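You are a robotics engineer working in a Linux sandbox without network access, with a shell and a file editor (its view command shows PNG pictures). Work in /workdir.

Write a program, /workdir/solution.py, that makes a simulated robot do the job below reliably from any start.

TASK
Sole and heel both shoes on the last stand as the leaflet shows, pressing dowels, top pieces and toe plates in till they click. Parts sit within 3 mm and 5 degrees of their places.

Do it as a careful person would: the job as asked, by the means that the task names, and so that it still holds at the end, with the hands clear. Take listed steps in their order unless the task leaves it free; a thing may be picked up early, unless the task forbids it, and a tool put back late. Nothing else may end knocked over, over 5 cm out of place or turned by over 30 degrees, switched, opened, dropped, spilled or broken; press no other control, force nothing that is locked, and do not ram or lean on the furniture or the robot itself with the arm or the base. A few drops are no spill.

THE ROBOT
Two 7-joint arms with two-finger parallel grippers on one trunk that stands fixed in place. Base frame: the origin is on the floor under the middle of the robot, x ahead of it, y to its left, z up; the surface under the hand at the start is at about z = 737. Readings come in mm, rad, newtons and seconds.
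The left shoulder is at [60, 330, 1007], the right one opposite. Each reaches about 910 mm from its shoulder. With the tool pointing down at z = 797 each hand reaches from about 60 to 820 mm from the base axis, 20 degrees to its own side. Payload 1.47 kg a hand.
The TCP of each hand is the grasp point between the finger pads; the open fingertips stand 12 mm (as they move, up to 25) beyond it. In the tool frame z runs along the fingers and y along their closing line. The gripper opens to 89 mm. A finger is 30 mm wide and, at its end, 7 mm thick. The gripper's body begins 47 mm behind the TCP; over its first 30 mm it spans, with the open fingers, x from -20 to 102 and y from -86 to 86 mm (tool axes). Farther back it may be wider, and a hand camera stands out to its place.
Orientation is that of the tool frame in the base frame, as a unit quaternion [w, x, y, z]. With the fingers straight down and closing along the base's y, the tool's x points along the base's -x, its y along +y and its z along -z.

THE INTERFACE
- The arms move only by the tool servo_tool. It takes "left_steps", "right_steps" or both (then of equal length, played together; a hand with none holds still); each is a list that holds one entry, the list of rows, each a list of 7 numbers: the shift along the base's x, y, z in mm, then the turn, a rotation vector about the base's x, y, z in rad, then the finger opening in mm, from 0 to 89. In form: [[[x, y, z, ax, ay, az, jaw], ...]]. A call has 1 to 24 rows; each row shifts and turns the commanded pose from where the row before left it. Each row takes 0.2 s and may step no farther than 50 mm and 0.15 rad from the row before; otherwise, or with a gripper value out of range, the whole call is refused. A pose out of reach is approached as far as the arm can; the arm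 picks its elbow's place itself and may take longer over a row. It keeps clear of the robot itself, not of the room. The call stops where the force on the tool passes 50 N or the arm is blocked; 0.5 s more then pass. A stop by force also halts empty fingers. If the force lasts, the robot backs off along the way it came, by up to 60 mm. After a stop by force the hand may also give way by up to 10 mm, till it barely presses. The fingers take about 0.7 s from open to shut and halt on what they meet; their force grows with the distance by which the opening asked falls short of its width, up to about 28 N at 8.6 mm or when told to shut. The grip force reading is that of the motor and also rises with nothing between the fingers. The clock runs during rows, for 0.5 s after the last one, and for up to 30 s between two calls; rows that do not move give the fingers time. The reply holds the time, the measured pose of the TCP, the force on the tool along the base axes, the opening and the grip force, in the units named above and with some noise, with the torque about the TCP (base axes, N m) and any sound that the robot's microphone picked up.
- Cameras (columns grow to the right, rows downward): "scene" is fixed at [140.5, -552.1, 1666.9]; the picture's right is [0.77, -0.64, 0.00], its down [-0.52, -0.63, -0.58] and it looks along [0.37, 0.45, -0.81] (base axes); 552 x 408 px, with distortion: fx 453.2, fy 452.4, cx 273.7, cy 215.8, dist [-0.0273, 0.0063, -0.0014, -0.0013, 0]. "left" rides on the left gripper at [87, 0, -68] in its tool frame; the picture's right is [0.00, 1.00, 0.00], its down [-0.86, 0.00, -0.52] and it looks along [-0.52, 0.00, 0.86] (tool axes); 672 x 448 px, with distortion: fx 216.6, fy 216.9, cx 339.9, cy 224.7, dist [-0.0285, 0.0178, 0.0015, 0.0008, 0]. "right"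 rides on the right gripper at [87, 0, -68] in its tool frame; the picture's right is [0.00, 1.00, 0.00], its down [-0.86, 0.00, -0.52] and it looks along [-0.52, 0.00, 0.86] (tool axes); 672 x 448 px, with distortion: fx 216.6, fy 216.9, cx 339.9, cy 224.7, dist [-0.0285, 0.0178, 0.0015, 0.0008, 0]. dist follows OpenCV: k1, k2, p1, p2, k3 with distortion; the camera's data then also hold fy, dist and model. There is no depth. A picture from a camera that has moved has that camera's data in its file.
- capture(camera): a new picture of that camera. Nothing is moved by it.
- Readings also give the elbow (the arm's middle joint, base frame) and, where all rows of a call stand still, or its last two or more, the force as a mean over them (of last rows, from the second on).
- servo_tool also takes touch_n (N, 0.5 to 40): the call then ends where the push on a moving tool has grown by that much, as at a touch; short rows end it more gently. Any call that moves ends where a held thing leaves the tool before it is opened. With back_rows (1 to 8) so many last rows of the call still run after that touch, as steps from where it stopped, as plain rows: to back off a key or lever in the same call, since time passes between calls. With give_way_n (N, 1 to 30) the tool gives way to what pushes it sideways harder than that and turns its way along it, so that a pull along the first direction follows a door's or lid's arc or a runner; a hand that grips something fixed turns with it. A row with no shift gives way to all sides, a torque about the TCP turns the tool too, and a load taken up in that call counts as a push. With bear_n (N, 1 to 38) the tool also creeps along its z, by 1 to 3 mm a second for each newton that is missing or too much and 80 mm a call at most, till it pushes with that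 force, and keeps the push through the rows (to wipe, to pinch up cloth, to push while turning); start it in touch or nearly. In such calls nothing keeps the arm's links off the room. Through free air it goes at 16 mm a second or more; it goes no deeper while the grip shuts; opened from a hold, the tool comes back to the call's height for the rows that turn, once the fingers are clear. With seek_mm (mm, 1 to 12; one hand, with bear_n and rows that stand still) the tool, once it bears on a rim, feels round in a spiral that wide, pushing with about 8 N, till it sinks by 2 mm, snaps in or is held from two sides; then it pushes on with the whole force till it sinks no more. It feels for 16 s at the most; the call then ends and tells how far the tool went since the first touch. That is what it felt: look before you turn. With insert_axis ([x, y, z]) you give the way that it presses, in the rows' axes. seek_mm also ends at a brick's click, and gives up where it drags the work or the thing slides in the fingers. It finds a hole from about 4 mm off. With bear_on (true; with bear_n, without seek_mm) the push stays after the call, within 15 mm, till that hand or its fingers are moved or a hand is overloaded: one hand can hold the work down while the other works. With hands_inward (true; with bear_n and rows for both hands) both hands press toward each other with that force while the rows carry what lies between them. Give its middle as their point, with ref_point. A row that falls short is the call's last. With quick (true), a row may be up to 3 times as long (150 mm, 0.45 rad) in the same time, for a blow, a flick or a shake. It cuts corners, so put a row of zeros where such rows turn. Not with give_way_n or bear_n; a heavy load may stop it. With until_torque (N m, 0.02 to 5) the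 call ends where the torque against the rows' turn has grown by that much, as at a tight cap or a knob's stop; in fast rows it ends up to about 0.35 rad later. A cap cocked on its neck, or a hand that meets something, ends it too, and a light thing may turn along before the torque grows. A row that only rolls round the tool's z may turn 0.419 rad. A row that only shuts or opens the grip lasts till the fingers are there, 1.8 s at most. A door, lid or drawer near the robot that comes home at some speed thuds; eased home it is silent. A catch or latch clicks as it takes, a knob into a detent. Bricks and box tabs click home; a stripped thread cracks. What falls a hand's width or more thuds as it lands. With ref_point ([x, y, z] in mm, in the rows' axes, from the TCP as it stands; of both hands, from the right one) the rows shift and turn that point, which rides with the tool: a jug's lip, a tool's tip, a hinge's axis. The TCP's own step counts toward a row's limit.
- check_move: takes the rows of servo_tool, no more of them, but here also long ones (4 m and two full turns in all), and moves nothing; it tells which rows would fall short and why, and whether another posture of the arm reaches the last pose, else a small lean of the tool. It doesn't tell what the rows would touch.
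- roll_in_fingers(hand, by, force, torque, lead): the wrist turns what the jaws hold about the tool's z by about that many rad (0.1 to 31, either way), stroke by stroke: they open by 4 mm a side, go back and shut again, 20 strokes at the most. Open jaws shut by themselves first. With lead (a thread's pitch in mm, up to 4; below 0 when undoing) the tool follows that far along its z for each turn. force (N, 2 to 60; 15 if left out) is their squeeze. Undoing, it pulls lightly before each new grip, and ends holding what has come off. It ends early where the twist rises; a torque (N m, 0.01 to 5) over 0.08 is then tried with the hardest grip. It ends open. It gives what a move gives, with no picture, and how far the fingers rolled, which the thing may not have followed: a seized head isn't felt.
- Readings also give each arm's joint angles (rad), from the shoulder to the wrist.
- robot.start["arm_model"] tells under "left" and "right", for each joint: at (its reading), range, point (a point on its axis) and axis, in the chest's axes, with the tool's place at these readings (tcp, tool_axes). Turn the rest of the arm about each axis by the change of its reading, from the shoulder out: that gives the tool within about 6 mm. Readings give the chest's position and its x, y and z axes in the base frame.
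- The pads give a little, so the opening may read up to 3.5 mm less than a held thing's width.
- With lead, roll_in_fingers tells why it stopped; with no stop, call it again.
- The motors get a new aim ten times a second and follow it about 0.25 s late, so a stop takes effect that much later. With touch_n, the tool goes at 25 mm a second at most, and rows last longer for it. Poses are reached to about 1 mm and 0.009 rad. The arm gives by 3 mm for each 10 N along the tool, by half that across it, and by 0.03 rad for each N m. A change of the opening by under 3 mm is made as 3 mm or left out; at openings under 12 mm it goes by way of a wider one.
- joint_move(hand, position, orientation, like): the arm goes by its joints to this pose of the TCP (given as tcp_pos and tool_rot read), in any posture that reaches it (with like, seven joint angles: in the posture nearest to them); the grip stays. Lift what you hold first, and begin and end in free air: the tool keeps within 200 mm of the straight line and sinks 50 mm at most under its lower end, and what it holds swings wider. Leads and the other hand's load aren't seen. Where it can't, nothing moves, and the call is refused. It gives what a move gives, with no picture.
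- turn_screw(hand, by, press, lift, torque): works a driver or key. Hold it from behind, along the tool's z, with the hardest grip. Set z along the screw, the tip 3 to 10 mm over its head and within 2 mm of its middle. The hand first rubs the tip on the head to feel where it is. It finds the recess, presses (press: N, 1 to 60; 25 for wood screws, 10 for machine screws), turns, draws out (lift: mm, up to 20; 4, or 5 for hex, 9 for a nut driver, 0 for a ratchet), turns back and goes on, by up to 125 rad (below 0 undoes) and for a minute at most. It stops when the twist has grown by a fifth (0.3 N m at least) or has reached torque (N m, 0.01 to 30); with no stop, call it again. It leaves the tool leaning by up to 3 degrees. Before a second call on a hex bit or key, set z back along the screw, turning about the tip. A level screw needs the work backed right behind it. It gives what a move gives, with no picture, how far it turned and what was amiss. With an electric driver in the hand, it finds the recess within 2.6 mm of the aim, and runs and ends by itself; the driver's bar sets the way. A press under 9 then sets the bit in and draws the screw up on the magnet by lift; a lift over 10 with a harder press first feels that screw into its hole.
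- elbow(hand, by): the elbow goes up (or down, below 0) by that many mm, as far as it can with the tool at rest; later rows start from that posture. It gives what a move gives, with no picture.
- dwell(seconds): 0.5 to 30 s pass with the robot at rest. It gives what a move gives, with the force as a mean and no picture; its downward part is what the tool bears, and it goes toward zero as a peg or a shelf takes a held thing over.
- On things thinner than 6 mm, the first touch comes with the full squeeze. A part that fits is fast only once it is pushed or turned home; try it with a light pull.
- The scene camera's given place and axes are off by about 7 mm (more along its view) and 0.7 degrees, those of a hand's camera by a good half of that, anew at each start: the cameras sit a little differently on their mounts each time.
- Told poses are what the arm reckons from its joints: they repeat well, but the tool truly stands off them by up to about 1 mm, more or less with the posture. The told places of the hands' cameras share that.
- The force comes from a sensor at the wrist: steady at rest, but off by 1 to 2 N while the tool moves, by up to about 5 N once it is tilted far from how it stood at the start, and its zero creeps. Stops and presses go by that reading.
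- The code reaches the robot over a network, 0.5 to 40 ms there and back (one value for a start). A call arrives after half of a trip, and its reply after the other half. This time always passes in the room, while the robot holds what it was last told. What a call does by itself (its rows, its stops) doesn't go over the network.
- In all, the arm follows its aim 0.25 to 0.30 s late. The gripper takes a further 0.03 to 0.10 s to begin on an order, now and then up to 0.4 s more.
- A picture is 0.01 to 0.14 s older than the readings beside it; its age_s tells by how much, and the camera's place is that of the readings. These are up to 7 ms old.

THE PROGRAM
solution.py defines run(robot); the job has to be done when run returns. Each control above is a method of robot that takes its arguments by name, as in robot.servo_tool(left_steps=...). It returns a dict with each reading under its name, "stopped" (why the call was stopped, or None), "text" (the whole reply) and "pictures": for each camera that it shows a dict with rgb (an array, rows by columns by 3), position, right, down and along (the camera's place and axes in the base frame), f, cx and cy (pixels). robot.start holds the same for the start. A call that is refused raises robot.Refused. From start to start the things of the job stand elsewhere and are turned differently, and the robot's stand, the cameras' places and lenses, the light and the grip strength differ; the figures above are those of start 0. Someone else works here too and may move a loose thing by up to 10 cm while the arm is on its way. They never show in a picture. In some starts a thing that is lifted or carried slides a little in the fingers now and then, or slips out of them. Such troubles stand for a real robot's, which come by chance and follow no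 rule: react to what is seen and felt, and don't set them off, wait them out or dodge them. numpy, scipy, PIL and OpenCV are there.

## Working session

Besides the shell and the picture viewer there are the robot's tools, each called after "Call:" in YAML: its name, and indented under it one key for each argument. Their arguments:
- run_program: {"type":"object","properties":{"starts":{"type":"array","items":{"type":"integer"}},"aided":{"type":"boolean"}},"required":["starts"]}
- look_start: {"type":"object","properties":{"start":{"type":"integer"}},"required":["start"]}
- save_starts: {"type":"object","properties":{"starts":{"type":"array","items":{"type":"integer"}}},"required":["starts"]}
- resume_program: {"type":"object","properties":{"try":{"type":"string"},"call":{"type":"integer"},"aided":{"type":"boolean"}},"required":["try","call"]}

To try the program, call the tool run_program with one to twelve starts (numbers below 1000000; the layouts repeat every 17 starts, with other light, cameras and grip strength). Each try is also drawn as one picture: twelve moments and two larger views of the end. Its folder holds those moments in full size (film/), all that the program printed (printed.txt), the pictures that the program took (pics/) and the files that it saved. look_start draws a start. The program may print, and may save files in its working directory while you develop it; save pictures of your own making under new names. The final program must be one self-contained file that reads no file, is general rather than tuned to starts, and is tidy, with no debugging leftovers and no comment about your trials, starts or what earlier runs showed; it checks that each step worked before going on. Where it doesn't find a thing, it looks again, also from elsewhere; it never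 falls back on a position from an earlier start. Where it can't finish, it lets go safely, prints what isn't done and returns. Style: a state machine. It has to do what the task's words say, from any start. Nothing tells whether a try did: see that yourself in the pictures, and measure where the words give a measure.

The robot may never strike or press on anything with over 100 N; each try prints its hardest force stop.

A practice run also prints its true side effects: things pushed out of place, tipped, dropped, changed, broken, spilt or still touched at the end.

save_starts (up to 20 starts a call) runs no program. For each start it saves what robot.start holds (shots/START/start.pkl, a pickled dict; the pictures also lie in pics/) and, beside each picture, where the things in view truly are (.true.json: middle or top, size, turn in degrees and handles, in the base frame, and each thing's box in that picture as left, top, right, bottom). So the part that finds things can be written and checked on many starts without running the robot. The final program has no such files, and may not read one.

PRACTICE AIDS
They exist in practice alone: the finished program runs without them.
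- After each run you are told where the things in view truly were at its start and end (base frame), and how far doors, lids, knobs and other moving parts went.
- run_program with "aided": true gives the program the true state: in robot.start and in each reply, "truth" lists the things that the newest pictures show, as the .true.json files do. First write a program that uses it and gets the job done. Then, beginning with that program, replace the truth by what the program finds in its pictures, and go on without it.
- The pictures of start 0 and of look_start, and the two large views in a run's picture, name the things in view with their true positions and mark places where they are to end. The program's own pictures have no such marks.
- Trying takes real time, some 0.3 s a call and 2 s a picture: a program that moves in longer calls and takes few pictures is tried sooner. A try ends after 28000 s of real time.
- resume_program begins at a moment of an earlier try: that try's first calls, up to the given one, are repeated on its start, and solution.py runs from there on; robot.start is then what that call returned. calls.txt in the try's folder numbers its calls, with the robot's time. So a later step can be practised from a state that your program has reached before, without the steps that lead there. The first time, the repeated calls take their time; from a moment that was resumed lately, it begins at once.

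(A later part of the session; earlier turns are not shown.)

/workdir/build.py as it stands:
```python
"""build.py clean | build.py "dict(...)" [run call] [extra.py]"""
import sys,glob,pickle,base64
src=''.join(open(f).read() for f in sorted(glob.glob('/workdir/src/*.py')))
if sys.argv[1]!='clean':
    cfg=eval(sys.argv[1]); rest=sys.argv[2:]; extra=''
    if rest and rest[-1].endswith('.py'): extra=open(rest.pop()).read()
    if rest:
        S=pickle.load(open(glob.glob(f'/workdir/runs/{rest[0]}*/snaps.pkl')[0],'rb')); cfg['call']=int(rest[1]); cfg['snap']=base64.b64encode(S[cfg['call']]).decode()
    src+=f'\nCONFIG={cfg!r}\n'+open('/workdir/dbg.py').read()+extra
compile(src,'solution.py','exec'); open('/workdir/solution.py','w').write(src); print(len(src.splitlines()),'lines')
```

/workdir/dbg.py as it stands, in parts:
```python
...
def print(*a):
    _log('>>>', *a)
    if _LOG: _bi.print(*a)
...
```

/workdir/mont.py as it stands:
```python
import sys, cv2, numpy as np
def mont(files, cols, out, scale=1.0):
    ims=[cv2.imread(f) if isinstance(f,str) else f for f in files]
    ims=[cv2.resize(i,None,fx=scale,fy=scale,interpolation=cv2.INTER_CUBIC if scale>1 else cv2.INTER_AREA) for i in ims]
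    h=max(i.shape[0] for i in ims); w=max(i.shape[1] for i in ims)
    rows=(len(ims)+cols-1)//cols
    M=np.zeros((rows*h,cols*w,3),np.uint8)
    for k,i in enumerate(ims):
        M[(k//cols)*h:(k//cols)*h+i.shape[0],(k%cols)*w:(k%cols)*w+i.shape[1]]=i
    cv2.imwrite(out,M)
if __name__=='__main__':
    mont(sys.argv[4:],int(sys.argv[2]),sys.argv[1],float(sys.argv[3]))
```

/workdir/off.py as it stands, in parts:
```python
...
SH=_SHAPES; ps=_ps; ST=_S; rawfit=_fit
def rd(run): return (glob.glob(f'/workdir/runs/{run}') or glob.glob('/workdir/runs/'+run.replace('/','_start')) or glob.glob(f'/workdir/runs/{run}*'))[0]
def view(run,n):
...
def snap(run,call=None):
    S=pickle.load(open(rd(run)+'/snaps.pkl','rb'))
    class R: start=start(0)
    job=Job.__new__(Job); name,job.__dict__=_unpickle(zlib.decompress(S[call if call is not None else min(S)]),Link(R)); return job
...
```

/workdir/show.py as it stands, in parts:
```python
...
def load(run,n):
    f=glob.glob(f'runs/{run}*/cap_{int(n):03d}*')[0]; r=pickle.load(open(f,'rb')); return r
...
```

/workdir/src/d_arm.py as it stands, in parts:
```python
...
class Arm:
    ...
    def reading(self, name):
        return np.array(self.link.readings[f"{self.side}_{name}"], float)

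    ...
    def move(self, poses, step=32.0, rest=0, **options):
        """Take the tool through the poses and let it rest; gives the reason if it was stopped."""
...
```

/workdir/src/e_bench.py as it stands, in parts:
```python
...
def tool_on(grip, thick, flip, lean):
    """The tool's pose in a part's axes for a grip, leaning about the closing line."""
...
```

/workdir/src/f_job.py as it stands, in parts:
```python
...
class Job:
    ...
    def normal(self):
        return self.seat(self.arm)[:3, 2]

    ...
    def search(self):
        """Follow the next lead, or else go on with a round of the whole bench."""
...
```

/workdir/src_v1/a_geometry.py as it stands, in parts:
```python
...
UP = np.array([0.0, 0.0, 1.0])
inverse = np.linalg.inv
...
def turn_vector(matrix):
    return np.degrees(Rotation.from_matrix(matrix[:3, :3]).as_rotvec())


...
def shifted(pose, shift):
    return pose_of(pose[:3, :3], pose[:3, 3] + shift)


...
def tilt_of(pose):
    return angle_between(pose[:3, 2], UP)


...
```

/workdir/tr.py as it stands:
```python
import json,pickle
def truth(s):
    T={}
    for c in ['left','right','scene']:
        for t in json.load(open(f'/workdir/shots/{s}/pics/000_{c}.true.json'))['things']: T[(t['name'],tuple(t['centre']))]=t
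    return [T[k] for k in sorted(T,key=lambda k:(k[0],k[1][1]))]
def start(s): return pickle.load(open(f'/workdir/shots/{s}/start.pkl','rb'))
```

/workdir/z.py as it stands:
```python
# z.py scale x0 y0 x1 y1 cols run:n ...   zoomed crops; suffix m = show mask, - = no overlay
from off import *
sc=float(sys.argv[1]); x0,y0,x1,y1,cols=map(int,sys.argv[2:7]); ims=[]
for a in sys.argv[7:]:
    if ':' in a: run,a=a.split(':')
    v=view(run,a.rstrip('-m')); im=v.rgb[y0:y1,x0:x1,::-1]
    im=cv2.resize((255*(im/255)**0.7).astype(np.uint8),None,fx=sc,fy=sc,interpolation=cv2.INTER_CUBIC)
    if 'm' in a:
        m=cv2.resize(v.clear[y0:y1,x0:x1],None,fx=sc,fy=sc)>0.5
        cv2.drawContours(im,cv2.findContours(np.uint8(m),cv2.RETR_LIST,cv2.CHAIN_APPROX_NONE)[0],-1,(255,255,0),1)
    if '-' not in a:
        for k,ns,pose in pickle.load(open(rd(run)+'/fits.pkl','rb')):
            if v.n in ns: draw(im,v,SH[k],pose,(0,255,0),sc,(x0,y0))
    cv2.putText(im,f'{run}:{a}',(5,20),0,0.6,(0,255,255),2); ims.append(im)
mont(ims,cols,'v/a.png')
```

Call:
run_program:
  starts: [0,1,2,3]

```text
start 0: the program ran to its end; ended at 452 s after 253 calls; force stops 0; side effects: none; picture: runs/010_start0/film.png
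truly, at the start (base frame, mm): steel shank middle [380.0, -387.0, 757.0], turned -3.0 degrees; cork filler middle [451.0, -328.0, 757.0], turned -3.0 degrees; leather sole middle [459.0, -141.0, 765.0], turned -3.0 degrees; dark heel lift middle [352.0, -235.0, 758.0], turned -3.0 degrees; pale heel lift middle [552.0, -246.0, 758.0], turned -3.0 degrees; dark heel lift middle [452.0, -241.0, 758.0], turned -3.0 degrees; steel shank middle [492.0, 453.0, 757.0], turned -5.0 degrees; cork filler middle [554.0, 384.0, 757.0], turned -5.0 degrees; leather sole middle [708.0, 156.0, 757.0], turned 176.0 degrees; dark heel lift middle [442.0, 307.0, 758.0], turned -5.0 degrees; pale heel lift middle [641.0, 288.0, 758.0], turned -5.0 degrees; dark heel lift middle [542.0, 298.0, 758.0], turned -5.0 degrees; heel dowel middle [472.0, -390.0, 766.0], turned -3.0 degrees; heel dowel middle [517.0, -393.0, 766.0], turned -3.0 degrees; rubber top piece middle [347.0, -323.0, 760.0], turned -3.0 degrees; toe plate middle [605.0, -420.0, 742.0], turned -34.0 degrees
truly, at the end (base frame, mm): steel shank middle [480.0, -25.0, 867.0], turned -4.0 degrees; leather sole middle [459.0, -141.0, 765.0], turned -3.0 degrees; dark heel lift middle [352.0, -235.0, 758.0], turned -3.0 degrees; pale heel lift middle [552.0, -246.0, 758.0], turned -3.0 degrees; dark heel lift middle [452.0, -241.0, 758.0], turned -3.0 degrees; steel shank middle [487.0, 94.0, 866.0], turned -4.0 degrees; cork filler middle [564.0, 91.0, 876.0], turned -3.0 degrees; leather sole middle [708.0, 156.0, 757.0], turned 176.0 degrees; dark heel lift middle [442.0, 307.0, 758.0], turned -5.0 degrees; pale heel lift middle [641.0, 288.0, 758.0], turned -5.0 degrees; dark heel lift middle [542.0, 298.0,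 758.0], turned -5.0 degrees; heel dowel middle [472.0, -390.0, 766.0], turned -3.0 degrees; heel dowel middle [394.0, -19.0, 873.0], turned 71.0 degrees; rubber top piece middle [347.0, -323.0, 760.0], turned -3.0 degrees; toe plate middle [605.0, -420.0, 742.0], turned -34.0 degrees; heel dowel middle [402.0, 100.0, 874.0], turned -47.0 degrees
short shank 1.9
before [-0.19 -0.11 -0.71]
verify shank right 0.96 [-0.76 -0.02 -1.  ] [-0.01 -0.12 -0.3 ]
short shank 3.1
before [-0.34 -0.07 -0.76]
verify shank left 0.87 [-0.85 -0.47 -1.38] [-0.05  0.04  0.21]
short cork filler 4.9
before [-0.2  -0.64  3.03]
verify cork filler left 0.95 [1.01 2.11 1.65] [ 2.71 -1.29  1.16]
short cork filler 3.5
before [ 0.18 -0.26 -0.73]
verify cork filler right 0.84 [1.11 0.36 0.93] [-0.92  0.06  0.26]
short dowel 5.5
short after seek 1.8
before [-2.23 -2.01  3.82]
after [-1.63 -0.21  2.22] 0 [-4.2 -4.5 45.3]
verify dowel right 0.69 [-0.35 -0.81  0.19] [ 0.33  0.25 -0.19]
short dowel 8.4
short after seek 4.1
before [0.81 2.47 6.48]
after [ 4.21 -1.73  4.28] 0 [-2.6  1.1 46.6]
verify dowel right 0.74 [-0.76  1.    0.75] [-1.08 -0.04 -0.01]
short dowel 8.6
short after seek 2.6
before [-1.24  0.63  4.85]
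after [ 0.66 -0.37  3.85] 0 [-4.4  1.7 44.6]
verify dowel left 0.83 [-0.05  0.55  0.77] [-0.59  0.41 -0.31]
Not done: dowel (left shoe)
calls 253 pics 42 real 467

start 1: the program ran to its end; ended at 523 s after 308 calls; force stops 2, the hardest at 51 N; side effects: none; picture: runs/010_start1/film.png
truly, at the start (base frame, mm): steel shank middle [345.0, -327.0, 763.0], turned 2.0 degrees; cork filler middle [410.0, -261.0, 763.0], turned 2.0 degrees; leather sole middle [402.0, -75.0, 771.0], turned 2.0 degrees; dark heel lift middle [304.0, -178.0, 764.0], turned 2.0 degrees; pale heel lift middle [504.0, -172.0, 764.0], turned 2.0 degrees; dark heel lift middle [404.0, -175.0, 764.0], turned 2.0 degrees; steel shank middle [390.0, 509.0, 763.0], turned 4.0 degrees; cork filler middle [461.0, 451.0, 763.0], turned 4.0 degrees; leather sole middle [668.0, 162.0, 749.0], turned 52.0 degrees; dark heel lift middle [364.0, 357.0, 764.0], turned 4.0 degrees; pale heel lift middle [563.0, 371.0, 764.0], turned 4.0 degrees; dark heel lift middle [464.0, 364.0, 764.0], turned 4.0 degrees; heel dowel middle [437.0, -322.0, 772.0], turned 2.0 degrees; heel dowel middle [482.0, -320.0, 772.0], turned 2.0 degrees; rubber top piece middle [307.0, -266.0, 765.0], turned 2.0 degrees; toe plate middle [361.0, -417.0, 751.0], turned -152.0 degrees
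truly, at the end (base frame, mm): steel shank middle [406.0, 26.0, 872.0], turned 3.0 degrees; cork filler middle [482.0, 29.0, 880.0], turned 2.0 degrees; leather sole middle [402.0, -75.0, 771.0], turned 2.0 degrees; dark heel lift middle [304.0, -178.0, 764.0], turned 2.0 degrees; pale heel lift middle [504.0, -172.0, 764.0], turned 2.0 degrees; dark heel lift middle [404.0, -175.0, 764.0], turned 2.0 degrees; steel shank middle [401.0, 146.0, 872.0], turned 2.0 degrees; cork filler middle [476.0, 150.0, 880.0], turned 4.0 degrees; leather sole middle [668.0, 162.0, 749.0], turned 52.0 degrees; dark heel lift middle [364.0, 357.0, 764.0], turned 4.0 degrees; pale heel lift middle [563.0, 371.0, 764.0], turned 4.0 degrees; heel dowel middle [320.0, 22.0, 874.0], turned 70.0 degrees; heel dowel middle [350.0, 25.0, 880.0], turned 79.0 degrees; rubber top piece middle [307.0, -266.0, 765.0], turned 2.0 degrees; toe plate middle [361.0, -417.0, 751.0], turned -152.0 degrees; heel dowel middle [315.0, 141.0, 879.0], turned -66.0 degrees
short shank 2.3
before [ 0.12  0.16 -0.16]
verify shank right 0.95 [-1.33 -0.2  -1.24] [ 0.1  -0.13 -0.3 ]
short shank 2.0
before [ 0.69 -0.44 -0.8 ]
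verify shank left 0.94 [-0.16  0.09 -0.67] [-0.01  0.2  -0.31]
Setback: the grip missed
short cork filler 4.2
before [ 0.55  0.33 -0.89]
verify cork filler left 0.96 [ 0.36  0.62 -0.82] [-0.63  0.07  0.72]
short cork filler 3.2
before [ 0.08  0.34 -0.24]
verify cork filler right 0.89 [1.08 0.31 0.78] [-1.96 -0.03 -0.25]
short dowel 3.8
before [-0.8  -0.55  4.21]
after [0.3  2.15 2.71] 0 [-3.5 -5.1 44.4]
verify dowel right 0.8 [ 0.59  1.14 -0.56] [-0.13 -0.09  0.25]
short dowel 10.0
short after seek 5.8
before [ 1.   -2.82  8.02]
after [ 3.1  -0.32  4.82] 0 [-4.9 -4.8 46.7]
verify dowel right 0.83 [-0.19 -1.66  0.16] [ 0.06 -0.25 -0.1 ]
short dowel 3.6
before [-0.53  0.22  4.86]
after [ 1.47 -1.48  3.46] 0 [-6.   3.2 46.9]
verify dowel left 0.84 [-1.39  0.46  0.15] [-0.02 -0.04 -0.05]
Setback: stopped in row 12 (left hand): the held thing left the tool; the commanded pose is now the measured one
short dowel 4.9
short after seek 3.3
before [-0.1  -0.14  5.36]
after [1.1  1.56 5.36] 0 [ 0.6 -0.2 -0.2]
verify dowel left 0.76 [-1.1  -0.66  2.17] [-0.46 -0.95 -0.17]
calls 308 pics 54 real 519

start 2: the program ran to its end; ended at 348 s after 175 calls; force stops 0; side effects: none; picture: runs/010_start2/film.png
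truly, at the start (base frame, mm): steel shank middle [447.0, -523.0, 763.0], turned 8.0 degrees; cork filler middle [505.0, -451.0, 763.0], turned 8.0 degrees; leather sole middle [477.0, -266.0, 771.0], turned 8.0 degrees; dark heel lift middle [390.0, -379.0, 764.0], turned 8.0 degrees; pale heel lift middle [588.0, -351.0, 764.0], turned 8.0 degrees; dark heel lift middle [489.0, -365.0, 764.0], turned 8.0 degrees; steel shank middle [416.0, 408.0, 763.0], turned 10.0 degrees; cork filler middle [493.0, 358.0, 763.0], turned 10.0 degrees; leather sole middle [524.0, 174.0, 771.0], turned 10.0 degrees; dark heel lift middle [406.0, 254.0, 764.0], turned 10.0 degrees; pale heel lift middle [603.0, 289.0, 764.0], turned 10.0 degrees; dark heel lift middle [505.0, 272.0, 764.0], turned 10.0 degrees; heel dowel middle [538.0, -508.0, 772.0], turned 8.0 degrees; heel dowel middle [583.0, -502.0, 772.0], turned 8.0 degrees; rubber top piece middle [403.0, -466.0, 765.0], turned 8.0 degrees; toe plate middle [633.0, -524.0, 748.0], turned -65.0 degrees
truly, at the end (base frame, mm): steel shank middle [485.0, -104.0, 872.0], turned 2.0 degrees; cork filler middle [505.0, -451.0, 763.0], turned 8.0 degrees; leather sole middle [477.0, -266.0, 771.0], turned 8.0 degrees; dark heel lift middle [390.0, -379.0, 764.0], turned 8.0 degrees; pale heel lift middle [588.0, -351.0, 764.0], turned 8.0 degrees; dark heel lift middle [489.0, -365.0, 764.0], turned 8.0 degrees; cork filler middle [494.0, 358.0, 763.0], turned 10.0 degrees; leather sole middle [524.0, 174.0, 771.0], turned 10.0 degrees; dark heel lift middle [406.0, 254.0, 764.0], turned 10.0 degrees; pale heel lift middle [603.0, 289.0, 764.0], turned 10.0 degrees; dark heel lift middle [505.0, 272.0, 764.0], turned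 10.0 degrees; heel dowel middle [538.0, -508.0, 772.0], turned 8.0 degrees; heel dowel middle [583.0, -502.0, 772.0], turned 8.0 degrees; rubber top piece middle [403.0, -466.0, 765.0], turned 8.0 degrees; toe plate middle [633.0, -524.0, 748.0], turned -65.0 degrees; heel dowel middle [552.0, 431.0, 772.0], turned 10.0 degrees
short shank 2.1
before [-0.27  0.57 -0.78]
verify shank right 0.96 [-0.91 -0.1  -1.03] [ 0.04 -0.14  0.03]
short shank 1.6
before [ 0.02  0.4  -0.74]
verify shank left 0.96 [-0.83 -0.73 -1.06] [ 0.   -0.07 -0.11]
Setback: the grip missed
Not done: cork filler (left shoe)
calls 175 pics 50 real 307

start 3: the program ran to its end; ended at 505 s after 289 calls; force stops 2, the hardest at 72 N; side effects: none; picture: runs/010_start3/film.png
truly, at the start (base frame, mm): steel shank middle [497.0, -411.0, 768.0], turned 8.0 degrees; cork filler middle [555.0, -340.0, 768.0], turned 8.0 degrees; leather sole middle [527.0, -155.0, 776.0], turned 8.0 degrees; dark heel lift middle [441.0, -268.0, 769.0], turned 8.0 degrees; pale heel lift middle [639.0, -240.0, 769.0], turned 8.0 degrees; dark heel lift middle [540.0, -254.0, 769.0], turned 8.0 degrees; steel shank middle [419.0, 462.0, 768.0], turned 20.0 degrees; cork filler middle [504.0, 426.0, 768.0], turned 20.0 degrees; leather sole middle [567.0, 250.0, 776.0], turned 20.0 degrees; dark heel lift middle [437.0, 309.0, 769.0], turned 20.0 degrees; pale heel lift middle [625.0, 378.0, 769.0], turned 20.0 degrees; dark heel lift middle [531.0, 343.0, 769.0], turned 20.0 degrees; heel dowel middle [589.0, -397.0, 777.0], turned 8.0 degrees; heel dowel middle [633.0, -390.0, 777.0], turned 8.0 degrees; rubber top piece middle [453.0, -355.0, 770.0], turned 8.0 degrees; toe plate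 middle [444.0, -495.0, 756.0], turned 111.0 degrees
truly, at the end (base frame, mm): steel shank middle [495.0, -37.0, 877.0], turned 7.0 degrees; cork filler middle [570.0, -28.0, 885.0], turned 7.0 degrees; leather sole middle [527.0, -155.0, 776.0], turned 8.0 degrees; dark heel lift middle [441.0, -268.0, 769.0], turned 8.0 degrees; pale heel lift middle [639.0, -240.0, 769.0], turned 8.0 degrees; dark heel lift middle [540.0, -254.0, 769.0], turned 8.0 degrees; steel shank middle [481.0, 82.0, 877.0], turned 6.0 degrees; cork filler middle [556.0, 92.0, 885.0], turned 7.0 degrees; leather sole middle [567.0, 250.0, 776.0], turned 20.0 degrees; dark heel lift middle [437.0, 309.0, 769.0], turned 20.0 degrees; dark heel lift middle [531.0, 343.0, 769.0], turned 20.0 degrees; heel dowel middle [439.0, -44.0, 879.0], turned 23.0 degrees; heel dowel middle [409.0, -47.0, 884.0], turned 58.0 degrees; rubber top piece middle [453.0, -355.0, 770.0], turned 8.0 degrees; toe plate middle [444.0, -495.0, 756.0], turned 111.0 degrees; heel dowel middle [396.0, 73.0, 879.0], turned -7.0 degrees
Setback: the grip missed
short shank 2.4
before [ 0.05 -0.04 -0.42]
verify shank right 0.93 [-1.17 -0.97 -1.66] [ 0.05  0.16 -0.53]
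short shank 2.9
before [ 0.08 -0.09 -0.27]
verify shank left 0.95 [-1.04 -0.46 -1.13] [ 0.01 -0.06 -0.45]
short cork filler 4.3
before [-0.18  0.44 -0.37]
verify cork filler left 0.97 [ 0.22  1.24 -1.22] [-0.6  -0.3   0.17]
short cork filler 3.1
before [-0.25 -0.09 -0.53]
verify cork filler right 0.83 [ 0.27 -0.44 -0.66] [-2.15 -0.07 -1.36]
short dowel 7.6
short after seek 1.6
before [ 1.2  -0.12  4.05]
after [2.9  1.08 3.15] 0 [-4.1 -3.9 45.7]
verify dowel right 0.79 [-1.12 -1.29  1.26] [-0.1  -0.17 -0.11]
short dowel 4.4
short after seek 2.1
before [0.3  0.11 3.57]
after [ 2.4   1.81 -1.53] 1 [-4.  -3.1 41.8]
verify dowel right 0.8 [-0.19 -1.12 -0.25] [ 1.    0.17 -0.38]
short dowel 4.2
short after seek 1.2
before [1.28 1.86 3.7 ]
after [ 2.18  1.46 -1.3 ] 1 [-1.4  0.3  2.9]
verify dowel left 0.77 [ 1.45 -0.52 -1.13] [-0.17  0.14 -0.28]
short dowel 3.4
before [-0.35 -0.76  3.95]
after [ 0.25 -1.66 -1.15] 1 [-0.7  0.5  0.8]
verify dowel left 0.82 [ 1.26 -0.61 -0.62] [ 0.28  0.03 -0.07]
calls 289 pics 48 real 516
```

```bash
cd /workdir && ls runs | tail -5 && cat > lg.py <<'E'
#!/usr/bin/env python3
# lg.py run/start 'from regex' 'to regex' [width] : compact slice of a log
import sys,re,glob
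d=(glob.glob('/workdir/runs/'+sys.argv[1].replace('/','_start')) or glob.glob(f'/workdir/runs/{sys.argv[1]}*'))[0]
on=False; w=int(sys.argv[4]) if len(sys.argv)>4 else 190
for l in open(d+'/log.txt'):
    if on and re.search(sys.argv[3],l): break
    if not on and re.search(sys.argv[2],l): on=True
    if not on: continue
    if not (len(sys.argv)>5 and 'q' in sys.argv[5]): l=re.sub(r' q567 \[[^]]*\]','',l)
    l=re.sub(r"'stops so far': '[^']*',? ?",'',l)
    l=re.sub(r"'stopped in row[^']*': (\"[^\"]*\"|'[^']*'),? ?",'',l)
    l=re.sub(r'stopped in row (\d+) \(\w+ hand\): the force on the tool changed by as m\w*',r'TOUCH\1',l)
    l=re.sub(r'stopped in row (\d+) \(\w+ hand\):',r'STOP\1',l)
    l=re.sub(r"\{'touch_n': (\d+)\}",r'T\1',l); l=l.replace('{}','').replace('np.float64','')
    l=re.sub(r'Grip\(at=.*?width=([\d.]+).*?\)',r'w\1',l)
    l=re.sub(r'\s+',' ',l).replace('[ ','[').replace(' ]',']').replace(', ',' ').strip()
    if l.startswith('view'): continue
    print(l[:w])
E
chmod +x lg.py; ./lg.py 010/1 '== insert \[4\]' '== verify'; ./lg.py 010/1 '== insert \[5\]' '== verify'; ./lg.py 010/3 '== insert \[6\]' '== verify'
```

```text
009_start8
010_start0
010_start1
010_start2
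010_start3
== insert [4] dowel right call 161 real 284
#162 t284 r 2 [-0.15 0.11 -6.82] j0 T6 -> [320.6 23.7 925.7] F [-0.3 -0.4 0.0] o 8.0 g 27.5
#163 t285 r 3 [-0.4 -1.01 -6.87] j0 T6 -> [319.8 22.8 918.6] F [-0.1 -0.4 -0.3] o 8.0 g 28.0
#164 t286 r 2 [0.08 -0.47 0.19] j0 T6 -> [319.7 22.6 918.6] F [-0.4 -0.3 -0.2] o 8.0 g 28.3
#165 t287 r 2 [0.14 -0.35 0.19] j0 T6 -> [320.1 21.1 918.6] F [-0.3 -0.2 -0.2] o 8.0 g 27.9
#166 t288 r 2 [-0.1 0.55 0.19] j0 T6 -> [319.9 22.5 918.7] F [-0.2 -0.2 0.1] o 8.0 g 27.8
#167 t289 r 2 [0.02 -0.29 0.13] j0 T6 -> [319.3 21.8 919.6] F [-0.2 -0.1 -0.1] o 8.0 g 28.3
#168 t291 r 7 [0. 0. -6.] j0 T4 -> [319.9 22.1 914.2] F [0.0 -0.1 2.1] o 8.0 g 27.7
#169 t292 r 6 [0. 0. -10.] j0 T8 -> [320.4 23.0 908.7] F [0.9 1.3 -0.8] o 8.0 g 27.5 TOUCH6
#170 t294 r 3 [-0.47 -0.98 -5.78] j0 T8 -> [320.2 22.7 908.7] F [0.3 0.4 7.5] o 8.0 g 27.5
#171 t294 r 1 [0. 0. 0.] j0 T8 -> [320.2 22.8 908.7] F [0.2 0.4 7.5] o 8.0 g 28.5
>>> short dowel 3.8
== release [4] dowel right call 171 real 295
#172 t297 r 5 [0. 0. 0.] j21 -> [320.2 22.7 908.7] F [-0.1 -0.3 0.0] o 20.7 g 0.0
#173 t298 r 4 [0.27 0.68 37.78] j21 -> [319.6 21.8 941.6] F [-0.2 -0.3 -0.2] o 20.7 g 0.0
== press [4] dowel right call 173 real 298
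#174 t300 r 5 [-0.4 -0.55 -10.31] j0 -> [319.2 21.6 931.0] F [-0.2 -0.4 -0.1] o 0.0 g 22.6
#175 t302 r 11 [0.36 0.33 -16.37] j0 T4 -> [319.0 21.6 924.6] F [-0.1 -0.3 0.5] o 0.0 g 22.1 TOUCH8
>>> before [-0.8 -0.55 4.21]
#176 t303 r 4 [-0.02 -0.05 -7.8] j0 -> [319.8 22.7 923.9] F [-1.2 -1.9 11.1] o 0.0 g 21.6
#177 t305 r 5 [-0.2 -0.32 -9.56] j0 -> [320.2 23.5 923.5] F [-5.8 -5.7 26.9] o 0.0 g 22.3
#178 t306 r 4 [-0.99 -0.97 -7.24] j0 -> [320.3 24.0 923.2] F [-7.4 -7.8 38.2] o 0.0 g 21.8
#179 t307 r 3 [-1.26 -1.33 -3.92] j0 -> [320.5 24.4 923.2] F [-6.9 -7.3 43.7] o 0.0 g 21.8
#180 t308 r 2 [-1.17 -1.24 -1.72] j0 -> [320.3 24.5 923.1] F [-5.9 -7.7 46.3] o 0.0 g 21.7
#181 t309 r 1 [-1. -1.31 -0.68] j0 -> [320.1 24.3 923.1] F [-3.5 -5.1 44.4] o 0.0 g 22.1
>>> after [0.3 2.15 2.71] 0 [-3.5 -5.1 44.4]
#182 t310 r 5 [5.44 5.77 36.71] j0 -> [319.3 21.4 919.2] F [-0.7 -1.1 2.3] o 0.0 g 21.9 STOP3 the force on the tool passed its limit {'heard': 'snap' }
#183 t311 r 4 [0.5 0.75 31.19] j21 -> [320.2 22.2 949.7] F [-0.2 -0.2 0.0] o 20.7 g 0.0
== insert [5] dowel right call 198 real 339
#199 t340 r 2 [-0.48 0.21 -7.03] j0 T6 -> [349.2 23.3 925.1] F [-0.2 -0.4 0.0] o 8.0 g 27.3
#200 t342 r 3 [0.17 0.03 -6.59] j0 T6 -> [350.0 22.5 918.6] F [-0.2 -0.3 0.1] o 8.0 g 28.1
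#201 t342 r 2 [-0.31 0.51 0.11] j0 T6 -> [348.9 23.3 918.8] F [-0.2 -0.3 -0.1] o 8.0 g 28.0
#202 t344 r 2 [0.35 0.03 -0.01] j0 T6 -> [349.0 23.3 918.8] F [-0.2 -0.2 0.0] o 8.0 g 27.5
#203 t344 r 2 [0.29 0.03 -0.01] j0 T6 -> [350.3 23.6 918.8] F [-0.3 -0.3 -0.2] o 8.0 g 27.8
#204 t346 r 2 [-0.49 -0.15 -0.01] j0 T6 -> [349.0 23.1 918.7] F [-0.1 -0.4 -0.4] o 8.0 g 27.9
#205 t347 r 7 [0. 0. -6.] j0 T4 -> [349.7 23.5 915.8] F [0.2 -0.1 -0.1] o 8.0 g 27.8 TOUCH7
#206 t349 r 7 [-0.22 -0.15 -13.02] j0 T8 -> [349.7 24.5 914.9] F [-0.2 0.4 0.0] o 8.0 g 27.8 TOUCH5
#207 t350 r 7 [-0.22 -1.15 -12.12] j0 T8 -> [349.6 24.0 914.8] F [-0.1 0.1 0.4] o 8.0 g 27.9 TOUCH5
#208 t352 r 7 [-0.12 -0.65 -12.02] j0 T8 -> [349.5 24.4 914.8] F [0.4 0.4 0.2] o 8.0 g 27.7 TOUCH4
>>> short dowel 10.0
#209 t369 r 3 [0. 0. 0.] j0 {'bear_n': 12 'seek_mm': 4} -> [349.3 25.5 910.6] F [-1.6 4.0 6.6] o 7.7 g 27.6 {'the right tool went since the first touch': [-0.1 1.3 -4.0] }
>>> short after seek 5.8
== release [5] dowel right call 209 real 372
#210 t371 r 5 [0. 0. 0.] j21 -> [349.4 25.3 910.8] F [-0.3 -0.4 -0.4] o 20.7 g 0.1
#211 t373 r 4 [0.1 -0.2 32.2] j21 -> [349.7 21.3 938.0] F [0.0 -0.3 -0.1] o 20.7 g 0.0
== press [5] dowel right call 211 real 374
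#212 t374 r 5 [0. -1.38 -12.62] j0 -> [350.6 21.0 928.1] F [0.0 -0.1 4.9] o 0.0 g 21.5
#213 t376 r 10 [-0.72 1.75 -14.75] j0 T4 -> [350.4 21.1 928.2] F [-0.2 -0.3 1.1] o 0.0 g 22.0 TOUCH4
>>> before [1. -2.82 8.02]
#214 t377 r 4 [-0.03 -0.05 -7.56] j0 -> [351.8 21.9 927.9] F [-0.7 -0.5 11.9] o 0.0 g 22.4
#215 t378 r 5 [-0.12 -0.09 -9.24] j0 -> [352.1 22.4 925.7] F [-3.4 -3.6 23.4] o 0.0 g 23.1
#216 t380 r 5 [-0.58 -0.61 -8.64] j0 -> [353.0 22.9 925.3] F [-6.2 -7.2 36.4] o 0.0 g 22.2
#217 t381 r 3 [-1.05 -1.22 -4.64] j0 -> [353.0 23.4 925.1] F [-5.3 -7.6 42.0] o 0.0 g 21.9
#218 t382 r 2 [-0.9 -1.29 -2.4] j0 -> [352.5 23.6 925.0] F [-4.1 -5.9 44.3] o 0.0 g 21.7
#219 t383 r 1 [-0.7 -1. -1.48] j0 -> [352.5 23.6 925.0] F [-4.9 -4.8 46.7] o 0.0 g 22.0
>>> after [3.1 -0.32 4.82] 0 [-4.9 -4.8 46.7]
#220 t385 r 5 [2.39 7.09 35.94] j0 -> [349.2 22.6 929.6] F [-0.3 -0.4 -0.1] o 0.0 g 22.2 STOP5 the held thing left the tool; the comma
#221 t386 r 4 [0.2 1.32 20.58] j21 -> [349.4 24.2 950.2] F [-0.3 -0.3 -0.1] o 20.7 g 0.0
== insert [6] dowel left call 231 real 418
#232 t408 l 2 [-0.42 -0. -6.9] j0 T6 -> [394.8 71.6 929.4] F [-0.4 -0.1 -0.3] o 8.0 g 28.2
#233 t409 l 3 [-0.27 0.14 -6.92] j0 T6 -> [394.4 72.0 921.5] F [0.2 -0.2 -0.6] o 8.0 g 27.9
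#234 t410 l 2 [-0.03 -0.1 0.62] j0 T6 -> [394.1 71.7 923.1] F [0.1 -0.2 -0.8] o 8.0 g 27.8
#235 t411 l 2 [0.15 0.08 -0.34] j0 T6 -> [394.1 71.8 922.9] F [0.2 -0.3 -0.7] o 8.0 g 28.1
#236 t412 l 2 [0.15 0.02 -0.22] j0 T6 -> [394.5 72.3 921.9] F [-0.2 -0.4 -0.7] o 8.0 g 28.2
#237 t412 l 2 [-0.09 -0.28 0.38] j0 T6 -> [394.3 71.8 923.0] F [-0.3 -0.5 -1.0] o 8.0 g 28.0
#238 t414 l 7 [0. 0. -6.] j0 T4 -> [394.6 71.8 917.7] F [-0.9 0.7 2.0] o 8.0 g 28.2
#239 t416 l 6 [0. 0. -10.] j0 T8 -> [395.9 71.2 912.7] F [2.5 -1.4 -1.2] o 7.6 g 27.5 TOUCH6
#240 t418 l 4 [-1.55 0.64 -6.17] j0 T8 -> [395.5 71.2 912.7] F [2.9 -1.6 -0.5] o 7.6 g 27.7 TOUCH4
#241 t420 l 4 [-1.15 0.64 -6.17] j0 T8 -> [395.6 71.2 912.7] F [0.8 -0.8 -0.2] o 7.6 g 28.4 TOUCH4
>>> short dowel 4.2
#242 t437 l 3 [0. 0. 0.] j0 {'bear_n': 12 'seek_mm': 4} -> [395.4 72.5 909.7] F [-5.0 -2.0 9.3] o 8.0 g 28.0 {'the left tool went since the first touch': [-0.3 1.5 -3.3]}
>>> short after seek 1.2
== release [6] dowel left call 242 real 453
#243 t439 l 5 [0. 0. 0.] j21 -> [395.4 72.5 909.7] F [0.0 -0.1 -0.3] o 20.9 g 0.1
#244 t440 l 4 [0. 0. 32.] j21 -> [396.4 74.9 936.6] F [0.1 -0.2 -0.9] o 20.9 g 0.0
== press [6] dowel left call 244 real 456
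#245 t442 l 5 [-0.78 -0.86 -7.8] j0 -> [395.8 73.3 929.3] F [0.3 -0.4 -0.7] o 0.0 g 22.9
#246 t443 l 9 [-0.71 -0.99 -13.24] j0 T4 -> [395.9 73.5 927.6] F [0.1 -0.3 -0.1] o 0.0 g 22.1 TOUCH4
>>> before [1.28 1.86 3.7]
#247 t445 l 5 [0.02 -0.05 -8.04] j0 -> [397.4 72.2 927.2] F [0.2 0.5 11.8] o 0.0 g 21.9
#248 t446 l 5 [0.03 0.08 -9.28] j0 -> [398.2 71.7 926.9] F [-5.6 4.7 28.1] o 0.0 g 21.9
#249 t448 l 4 [-0.95 0.8 -6.76] j0 -> [398.7 71.8 926.7] F [-7.2 5.5 37.5] o 0.0 g 22.3
#250 t449 l 3 [-1.22 0.94 -4.2] j0 -> [398.9 71.8 926.3] F [-7.1 5.4 43.2] o 0.0 g 22.2
#251 t450 l 2 [-1.21 0.92 -1.92] j0 -> [399.0 71.9 926.2] F [-6.2 5.5 45.9] o 0.0 g 21.6
#252 t451 l 1 [-1.05 0.94 -0.84] j0 -> [396.8 73.1 922.6] F [-1.4 0.3 2.9] o 0.0 g 22.0 STOP1 the force on the tool passed its limit a {'heard': 'snap' }
>>> after [2.18 1.46 -1.3] 1 [-1.4 0.3 2.9]
#253 t452 l 2 [-2.18 -1.46 11.3] j0 -> [394.9 71.9 933.5] F [0.3 -0.3 -0.4] o 0.0 g 23.1
#254 t453 l 4 [0. 0. 20.] j21 -> [395.2 71.6 954.0] F [0.1 -0.4 -0.6] o 20.9 g 0.0
```

```bash
cd /workdir && ./lg.py 010/2 '== plan \[2\]' '== search' 200;  ./lg.py 010/2 '== search \[2\]' 'xxx' 200 | grep -E 'locate cork' | head -4; ./lg.py 010/1 '== approach \[2\]' '== search' 200;  ./lg.py 010/3 '== approach \[0\]' '== search' 200; ./lg.py 010/0 '== grasp \[2\]' '== press' 200; grep -E 'locate dowel|== search' runs/010_start0/log.txt | cut -c1-200 | head -12
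```

```text
== plan [2] cork filler left call 95 real 170
plan 0.2s left cost 32 w62.2 pick [492.29 361.64 781.49] yaw -79.8 tilt 180.0 put [558.19 21.62 902.66] yaw -88.2 tilt 180.0
== approach [2] cork filler left call 95 real 170
#96 t176 l 23 [4.03 404.48 -87.1] j75 -> [482.4 421.3 840.7] F [-0.3 0.2 -0.2] o 75.2 g 0.0
fit cork filler v[23] q0.95 s1.00 [334.25 330.01 764.64] yaw 10.1 tilt 0.3 d [0.91 -0.18 1.05] [-0.24 -0.2 -0.09]
#98 t177 l 5 [10.67 -59.69 -40.98] j75 -> [493.1 361.2 800.2] F [-0.3 0.0 0.0] o 75.2 g 0.0
fit cork filler v[23 24] q0.98 s1.00 [334.04 329.79 765.] yaw 10.2 tilt 0.4 d [-0.24 -0.06 0.25] [-0.17 0.01 0.05]
fit cork filler v[23 24] q0.98 s1.00 [334.04 329.77 765.36] yaw 10.2 tilt 0.1 d [0.01 -0.06 0.08] [-0.05 -0.03 -0.02]
== grasp [2] cork filler left call 99 real 176
#100 t179 l 5 [-0.13 -0.01 -17.15] j75 T5 -> [493.3 360.9 782.4] F [-0.4 0.2 0.2] o 75.2 g 0.1
#101 t180 l 2 [-0.21 0.27 0.28] j75 T5 -> [493.5 361.0 782.8] F [-0.4 0.2 0.2] o 75.2 g 0.1
#102 t181 l 2 [-0.33 0.21 0.04] j75 T5 -> [492.8 361.5 782.6] F [-0.1 0.1 0.2] o 75.2 g 0.1
#103 t182 l 2 [0.09 -0.09 0.16] j75 T5 -> [492.7 361.5 782.7] F [0.1 0.0 0.2] o 75.2 g 0.0
#104 t183 l 2 [0.15 -0.09 0.1] j75 T5 -> [492.4 361.5 783.8] F [0.2 0.0 -0.1] o 75.2 g 0.1
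#105 t185 l 5 [0. 0. 0.] j50 -> [494.7 361.0 787.1] F [-1.8 -0.5 8.3] o 50.8 g 0.6
>>> Setback: the grip missed
== recover [2] cork filler left call 105 real 183
#106 t187 l 4 [1.74 -0.36 29.24] j50 T10 -> [495.4 361.0 812.9] F [-0.3 0.1 -0.3] o 50.0 g 0.0
== find [2] cork filler left call 106 real 185
locate cork filler v[25 26] 0.3s [335.42 329.83 765.22] yaw 10.2 tilt 0.0
locate cork filler v[27 28] 0.2s
locate cork filler v[29 30] 0.2s
locate cork filler v[31 32] 0.4s [335.14 330.06 764.88] yaw 10.2 tilt 0.0
== approach [2] cork filler left call 80 real 145
#81 t155 l 23 [61.59 368.25 -89.24] j75 -> [456.5 513.4 837.9] F [0.9 0.0 -0.5] o 74.8 g 0.1
fit cork filler v[21] q0.95 s1.00 [298.49 440.14 763.53] yaw 3.6 tilt 0.4 d [-0.68 -1.07 2.8] [-0.24 -0.29 -0.21]
#83 t157 l 5 [3.3 -60.02 -38.95] j75 -> [459.4 453.0 799.2] F [0.8 0.2 -0.3] o 74.8 g 0.0
fit cork filler v[21 22] q0.98 s1.00 [298.93 440.01 764.91] yaw 3.6 tilt 0.2 d [0.42 -0.03 0.53] [0.05 0.3 0.03]
fit cork filler v[21 22] q0.98 s1.00 [298.91 440.06 764.87] yaw 3.6 tilt 0.0 d [-0.01 -0.02 0.03] [-0.02 -0. -0.03]
== grasp [2] cork filler left call 84 real 151
#85 t159 l 5 [0.84 0.03 -16.79] j75 T5 -> [460.3 453.7 782.1] F [0.8 -0.2 -0.5] o 74.8 g 0.0
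#86 t160 l 2 [0.06 -0.31 0.13] j75 T5 -> [461.1 453.1 782.0] F [0.8 0.1 -0.4] o 74.8 g 0.0
#87 t161 l 2 [-0.42 0.05 0.19] j75 T5 -> [459.7 453.0 782.2] F [0.8 0.3 -0.5] o 74.8 g 0.0
#88 t162 l 2 [0.42 0.11 0.07] j75 T5 -> [460.7 452.7 782.5] F [0.7 0.4 -0.5] o 74.8 g 0.0
#89 t162 l 2 [-0.18 0.29 -0.11] j75 T5 -> [460.6 452.9 782.5] F [0.7 0.4 -0.3] o 74.8 g 0.1
#90 t164 l 5 [0. 0. 0.] j50 -> [462.5 453.9 784.7] F [2.7 0.0 2.4] o 50.3 g 1.4
>>> Setback: the grip missed
== recover [2] cork filler left call 90 real 158
#91 t166 l 4 [2.09 0.72 27.39] j50 T10 -> [462.2 454.7 810.2] F [0.6 0.1 -0.8] o 50.0 g 0.1
== find [2] cork filler left call 91 real 161
== approach [0] shank right call 34 real 68
#35 t80 r 11 [-75.64 -112.63 -123.59] j28 -> [436.7 -421.6 849.4] F [0.6 0.2 0.3] o 27.7 g 0.0
fit shank v[13] q0.96 s1.00 [496.76 -411.17 767.58] yaw 8.2 tilt 0.4 d [0.12 1.78 1.04] [-0.07 0.38 -0.1]
#37 t82 r 5 [60.32 10.48 -42.55] j28 -> [497.7 -411.4 806.5] F [0.0 0.3 0.4] o 27.7 g 0.0
fit shank v[13 14] q0.98 s1.00 [496.61 -411.39 769.12] yaw 8.1 tilt 0.3 d [-0.13 -0.23 1.55] [-0.2 -0.52 -0.09]
fit shank v[13 14] q0.98 s1.00 [496.57 -411.4 769.07] yaw 8.1 tilt 0.0 d [-0.04 -0. -0.06] [0. -0.01 -0.]
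== grasp [0] shank right call 38 real 74
#39 t83 r 4 [-0.86 -0.11 -14.9] j28 T5 -> [497.1 -411.4 791.5] F [0.1 0.6 0.5] o 27.7 g 0.0
#40 t84 r 2 [-0.32 0. 0.15] j28 T5 -> [496.8 -411.4 791.3] F [0.1 0.4 0.6] o 27.7 g 0.0
#41 t85 r 2 [-0.14 0. 0.27] j28 T5 -> [496.8 -411.5 791.3] F [0.1 0.4 0.6] o 27.7 g 0.0
#42 t86 r 2 [-0.14 0.06 0.27] j28 T5 -> [496.0 -410.9 792.4] F [0.2 0.3 0.2] o 27.7 g 0.0
#43 t87 r 2 [0.34 -0.3 -0.39] j28 T5 -> [496.8 -411.5 792.3] F [0.3 0.3 0.5] o 27.7 g 0.1
#44 t88 r 5 [0. 0. 0.] j2 -> [496.9 -411.7 793.9] F [0.9 0.4 5.1] o 1.5 g 0.1
>>> Setback: the grip missed
== recover [0] shank right call 44 real 82
#45 t90 r 4 [0.33 -0.3 27.16] j2 T10 -> [496.3 -411.7 819.2] F [0.0 0.4 0.1] o 1.5 g 0.0
== find [0] shank right call 45 real 84
== grasp [2] cork filler left call 88 real 161
#89 t155 l 5 [-0.22 0.01 -16.58] j75 T5 -> [553.1 385.8 777.5] F [0.5 -0.2 0.2] o 75.1 g 0.1
#90 t156 l 2 [0.44 0.36 -0.36] j75 T5 -> [553.8 386.6 777.3] F [0.4 0.0 -0.3] o 75.1 g 0.1
#91 t157 l 2 [0.02 -0.12 -0.24] j75 T5 -> [553.9 386.4 776.7] F [0.7 0.0 -0.1] o 75.1 g 0.2
#92 t159 l 5 [0. 0. 0.] j50 -> [553.9 386.4 776.8] F [0.5 0.3 0.4] o 62.0 g 27.8
#93 t160 l 3 [0.07 0. 21.91] j50 -> [553.9 386.3 798.8] F [0.7 -0.1 -0.6] o 62.0 g 27.7
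== carry [2] cork filler left call 93 real 169
#94 t165 l 24 [9.24 -293.98 114.69] j50 -> [563.8 91.9 913.7] F [0.6 -0.1 -0.5] o 62.0 g 28.3
== align [2] cork filler left call 94 real 176
fit cork filler v[23] q0.85 s0.66 [401.78 99.16 895.76] yaw -4.4 tilt 2.4 d [-0.25 -2.15 0.02] [2.45 -0.48 -0.56]
fit shoes v[23] q0.94 s0.70 [401.27 100.38 861.65] yaw -4.1 tilt 0.0 d [-0.04 -0.28 0.36] [-0.04 0.03 -0.11]
== insert [2] cork filler left call 95 real 177
#96 t166 l 2 [0.34 2.59 -6.93] j50 T6 -> [564.1 94.1 907.1] F [0.7 -0.2 -0.6] o 62.0 g 27.8
#97 t167 l 3 [-0.37 0.49 -7.33] j50 T6 -> [563.5 94.7 899.0] F [0.4 -0.1 -0.3] o 62.0 g 28.0
#98 t168 l 2 [-0.01 0.13 0.33] j50 T6 -> [563.4 94.7 899.1] F [0.5 0.1 -0.2] o 62.0 g 28.0
#99 t169 l 2 [0.05 0.13 0.27] j50 T6 -> [563.4 94.6 899.1] F [0.3 0.0 -0.4] o 62.0 g 27.4
#100 t170 l 2 [0.05 0.19 0.27] j50 T6 -> [563.4 94.6 900.0] F [0.6 0.2 -0.5] o 62.0 g 27.7
#101 t171 l 2 [0.05 0.19 -0.27] j50 T6 -> [564.1 95.6 900.1] F [0.2 -0.2 -0.6] o 62.0 g 28.3
#102 t172 l 7 [0. 0. -6.] j50 T4 -> [564.4 95.5 898.5] F [0.2 0.0 0.0] o 62.0 g 28.3 TOUCH5
>>> short cork filler 4.9
== release [2] cork filler left call 102 real 186
#103 t174 l 5 [0. 0. 0.] j75 -> [564.4 95.5 898.5] F [0.5 -0.1 -0.6] o 74.8 g 0.1
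#104 t175 l 2 [0. 0. 19.2] j75 -> [563.9 95.8 917.6] F [0.3 0.1 -0.5] o 74.8 g 0.0
  locate dowel v[5, 6] 0.5s [583.5 442.  774.2] yaw 0.6 tilt 4.0
  locate dowel v[11, 12] 2.1s [ 444.19 -333.61  742.07] yaw -0.8 tilt 0.0 [ 515.94 -391.43  774.33] yaw -0.4 tilt 2.6
== search [4] dowel right call 137 real 237
  locate dowel v[29, 30] 0.2s [629.56 436.78 765.15] yaw 1.0 tilt 3.0 [584.27 441.87 765.43] yaw -0.8 tilt 0.0
```

```bash
cd /workdir && ./lg.py 010/0 '== find \[7\]' 'xxx' 200 | grep -vE '^#|locate [^d]' | head; cat > t10.py <<'E'
from off import *
for r,c in (('010/2',106),('010/0',253)):
    S=pickle.load(open(rd(r)+'/snaps.pkl','rb')); job=snap(r,max(k for k in S if k<=c))
    for p in job.bench.loose:
        if isinstance(p.shape,Solid) or 'cork' in p.shape.name or 'dark' in p.shape.name: print(r,p.shape.name,p.centre,round(tilt_of(p.pose)))
    print(job.bench.mats.keys(), [(s.name,p) for s,p in job.bench.leads])
E
python3 t10.py; python3 z.py 2.2 190 130 490 330 2 010/0:23 010/0:23- 010/0:24 010/0:26
```

```text
== find [7] dowel left call 253 real 466
== plan [7] dowel left call 253 real 466
plan 0.9s None
== give_up [7] dowel left call 253 real 467
>>> Not done: dowel (left shoe)
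>>> calls 253 pics 42 real 467
>>> 010/2 dark lift [504.78 272.71 763.93] 0
>>> 010/2 dark lift [406.15 254.89 763.5 ] 0
>>> 010/2 toe plate [669.04  56.39 758.41] 6
>>> 010/2 dowel [551.32 432.54 772.46] 6
>>> 010/2 dowel [488.27 359.99 744.18] 0
>>> 010/2 dark lift [ 390.5  -379.3   763.25] 0
>>> 010/2 dark lift [ 489.86 -365.31  763.65] 0
>>> 010/2 cork filler [ 505.29 -450.98  761.84] 0
>>> 010/2 toe plate [ 636.57 -528.26  751.84] 49
>>> 010/2 dowel [ 583.57 -502.48  773.11] 6
>>> 010/2 dowel [506.39 423.27 773.17] 0
>>> dict_keys(['left', 'right']) [('cork filler', array([495.25, 357.9 , 754.14])), ('toe plate', array([665.5 ,  54.49, 752.72])), ('toe plate', array([670.27,  52.25, 752.72])), ('dowel', array([507.2 , 423.37, 772.72])), ('toe plate', array([ 638.32, -525.03,  752.14])), ('toe plate', array([ 636.1 , -525.29,  752.14])), ('dowel', array([ 539.37, -507.62,  772.14]))]
>>> 010/0 dark lift [542.04 298.14 757.01] 0
>>> 010/0 dark lift [441.8  307.45 756.63] 0
>>> 010/0 toe plate [599.82 500.36 749.8 ] 0
>>> 010/0 dark lift [ 351.39 -234.61  757.27] 0
>>> 010/0 dark lift [ 451.55 -240.53  757.41] 0
>>> 010/0 toe plate [ 608.19 -421.78  744.58] 49
>>> 010/0 dowel [ 444.19 -333.61  742.07] 0
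>>> dict_keys(['left', 'right']) [('toe plate', array([599.95, 502.14, 746.75])), ('toe plate', array([599.27, 501.29, 746.75])), ('sole', array([534.3 , 199.39, 764.75])), ('toe plate', array([ 607.33, -418.08,  745.45])), ('toe plate', array([ 605.73, -420.87,  745.45])), ('dowel', array([ 471.82, -389.78,  765.45]))]
```

View /workdir/v/a.png

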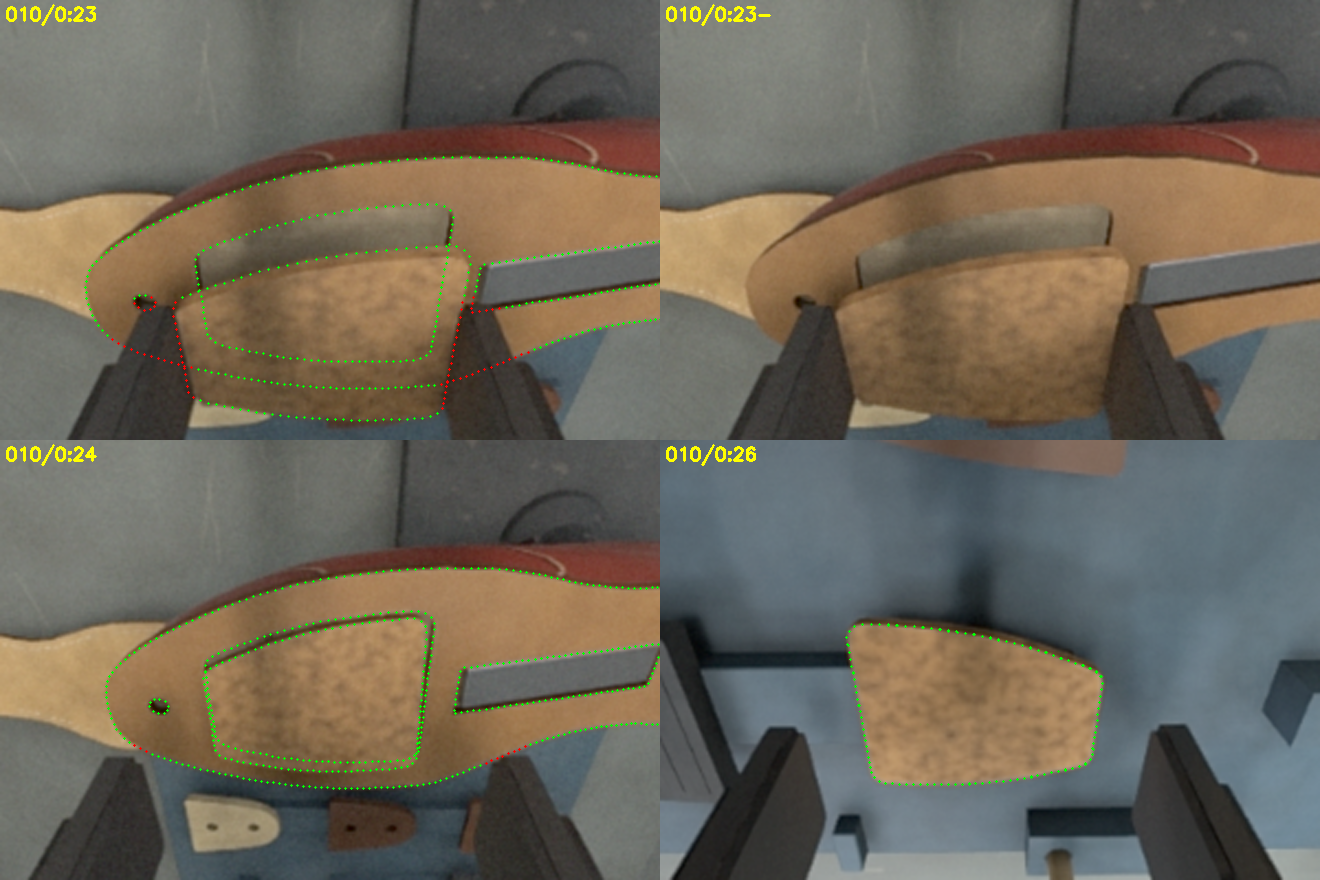

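```bash
cd /workdir && cat > x2.py <<'E'
def probe(self, f):
    arm=self.arm; rng=np.random.default_rng(0)
    base=shifted(arm.aim,15*UP); arm.jaw=0.0; arm.move([base],rest=4)
    def trial(name,amps,dirs,rest=1):
        E=[]
        for i in range(8):
            g=shifted(base,rng.normal(size=3)*3); P=[g]
            for k,a in enumerate(amps): P.append(shifted(g,a*np.array(dirs[k%len(dirs)],float)))
            arm.move(P+([g] if amps else []),rest=rest)
            E.append(np.r_[(arm.tool-g)[:3,3],turn_vector(arm.tool@inverse(g))])
        print(name,'mean',np.mean(E,0),'sd',np.std(E,0))
    trial('plain',[],[])
    trial('diag',[2.4,2,1.6,1.3,1,.8,.6,.4],[(1,1,1),(-1,-1,-1)])
    trial('diag4',[3,2.2,1.5,.8],[(1,1,1),(-1,-1,-1)])
    trial('circle',list(np.linspace(2.2,.3,12)),[(1,0,1),(0,1,0),(-1,0,-1),(0,-1,0)])
    trial('flatcircle',list(np.linspace(2.2,.3,12)),[(1,0,0),(0,1,0),(-1,0,0),(0,-1,0)])
    shape,grip=self.part.shape,self.hold.grip
    tool = self.target @ tool_on(grip._replace(width=0, bite=0.1), shape.thick, *self.hold.manner)
    arm.move([shifted(tool, 10 * UP)], rest=1); arm.aim=arm.tool
    arm.move([shifted(tool, -6 * UP)], step=1.5, touch_n=4)
    print('touch',(arm.tool-tool)[:3,3])
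    for n in (8,16,24,32,38):
        arm.move([],rest=8,bear_n=n,give_way_n=1)
        print(n,(arm.tool-tool)[:3,3],turn_vector(arm.tool@inverse(tool)),arm.reading('contact_force'),self.link.clicks)
        if self.link.clicks: break
    print(self.link.readings['text'][:1500])
E
python3 build.py "dict(hook=dict(press='probe'))" 010_start1 173 x2.py
```

```text
1574 lines
```

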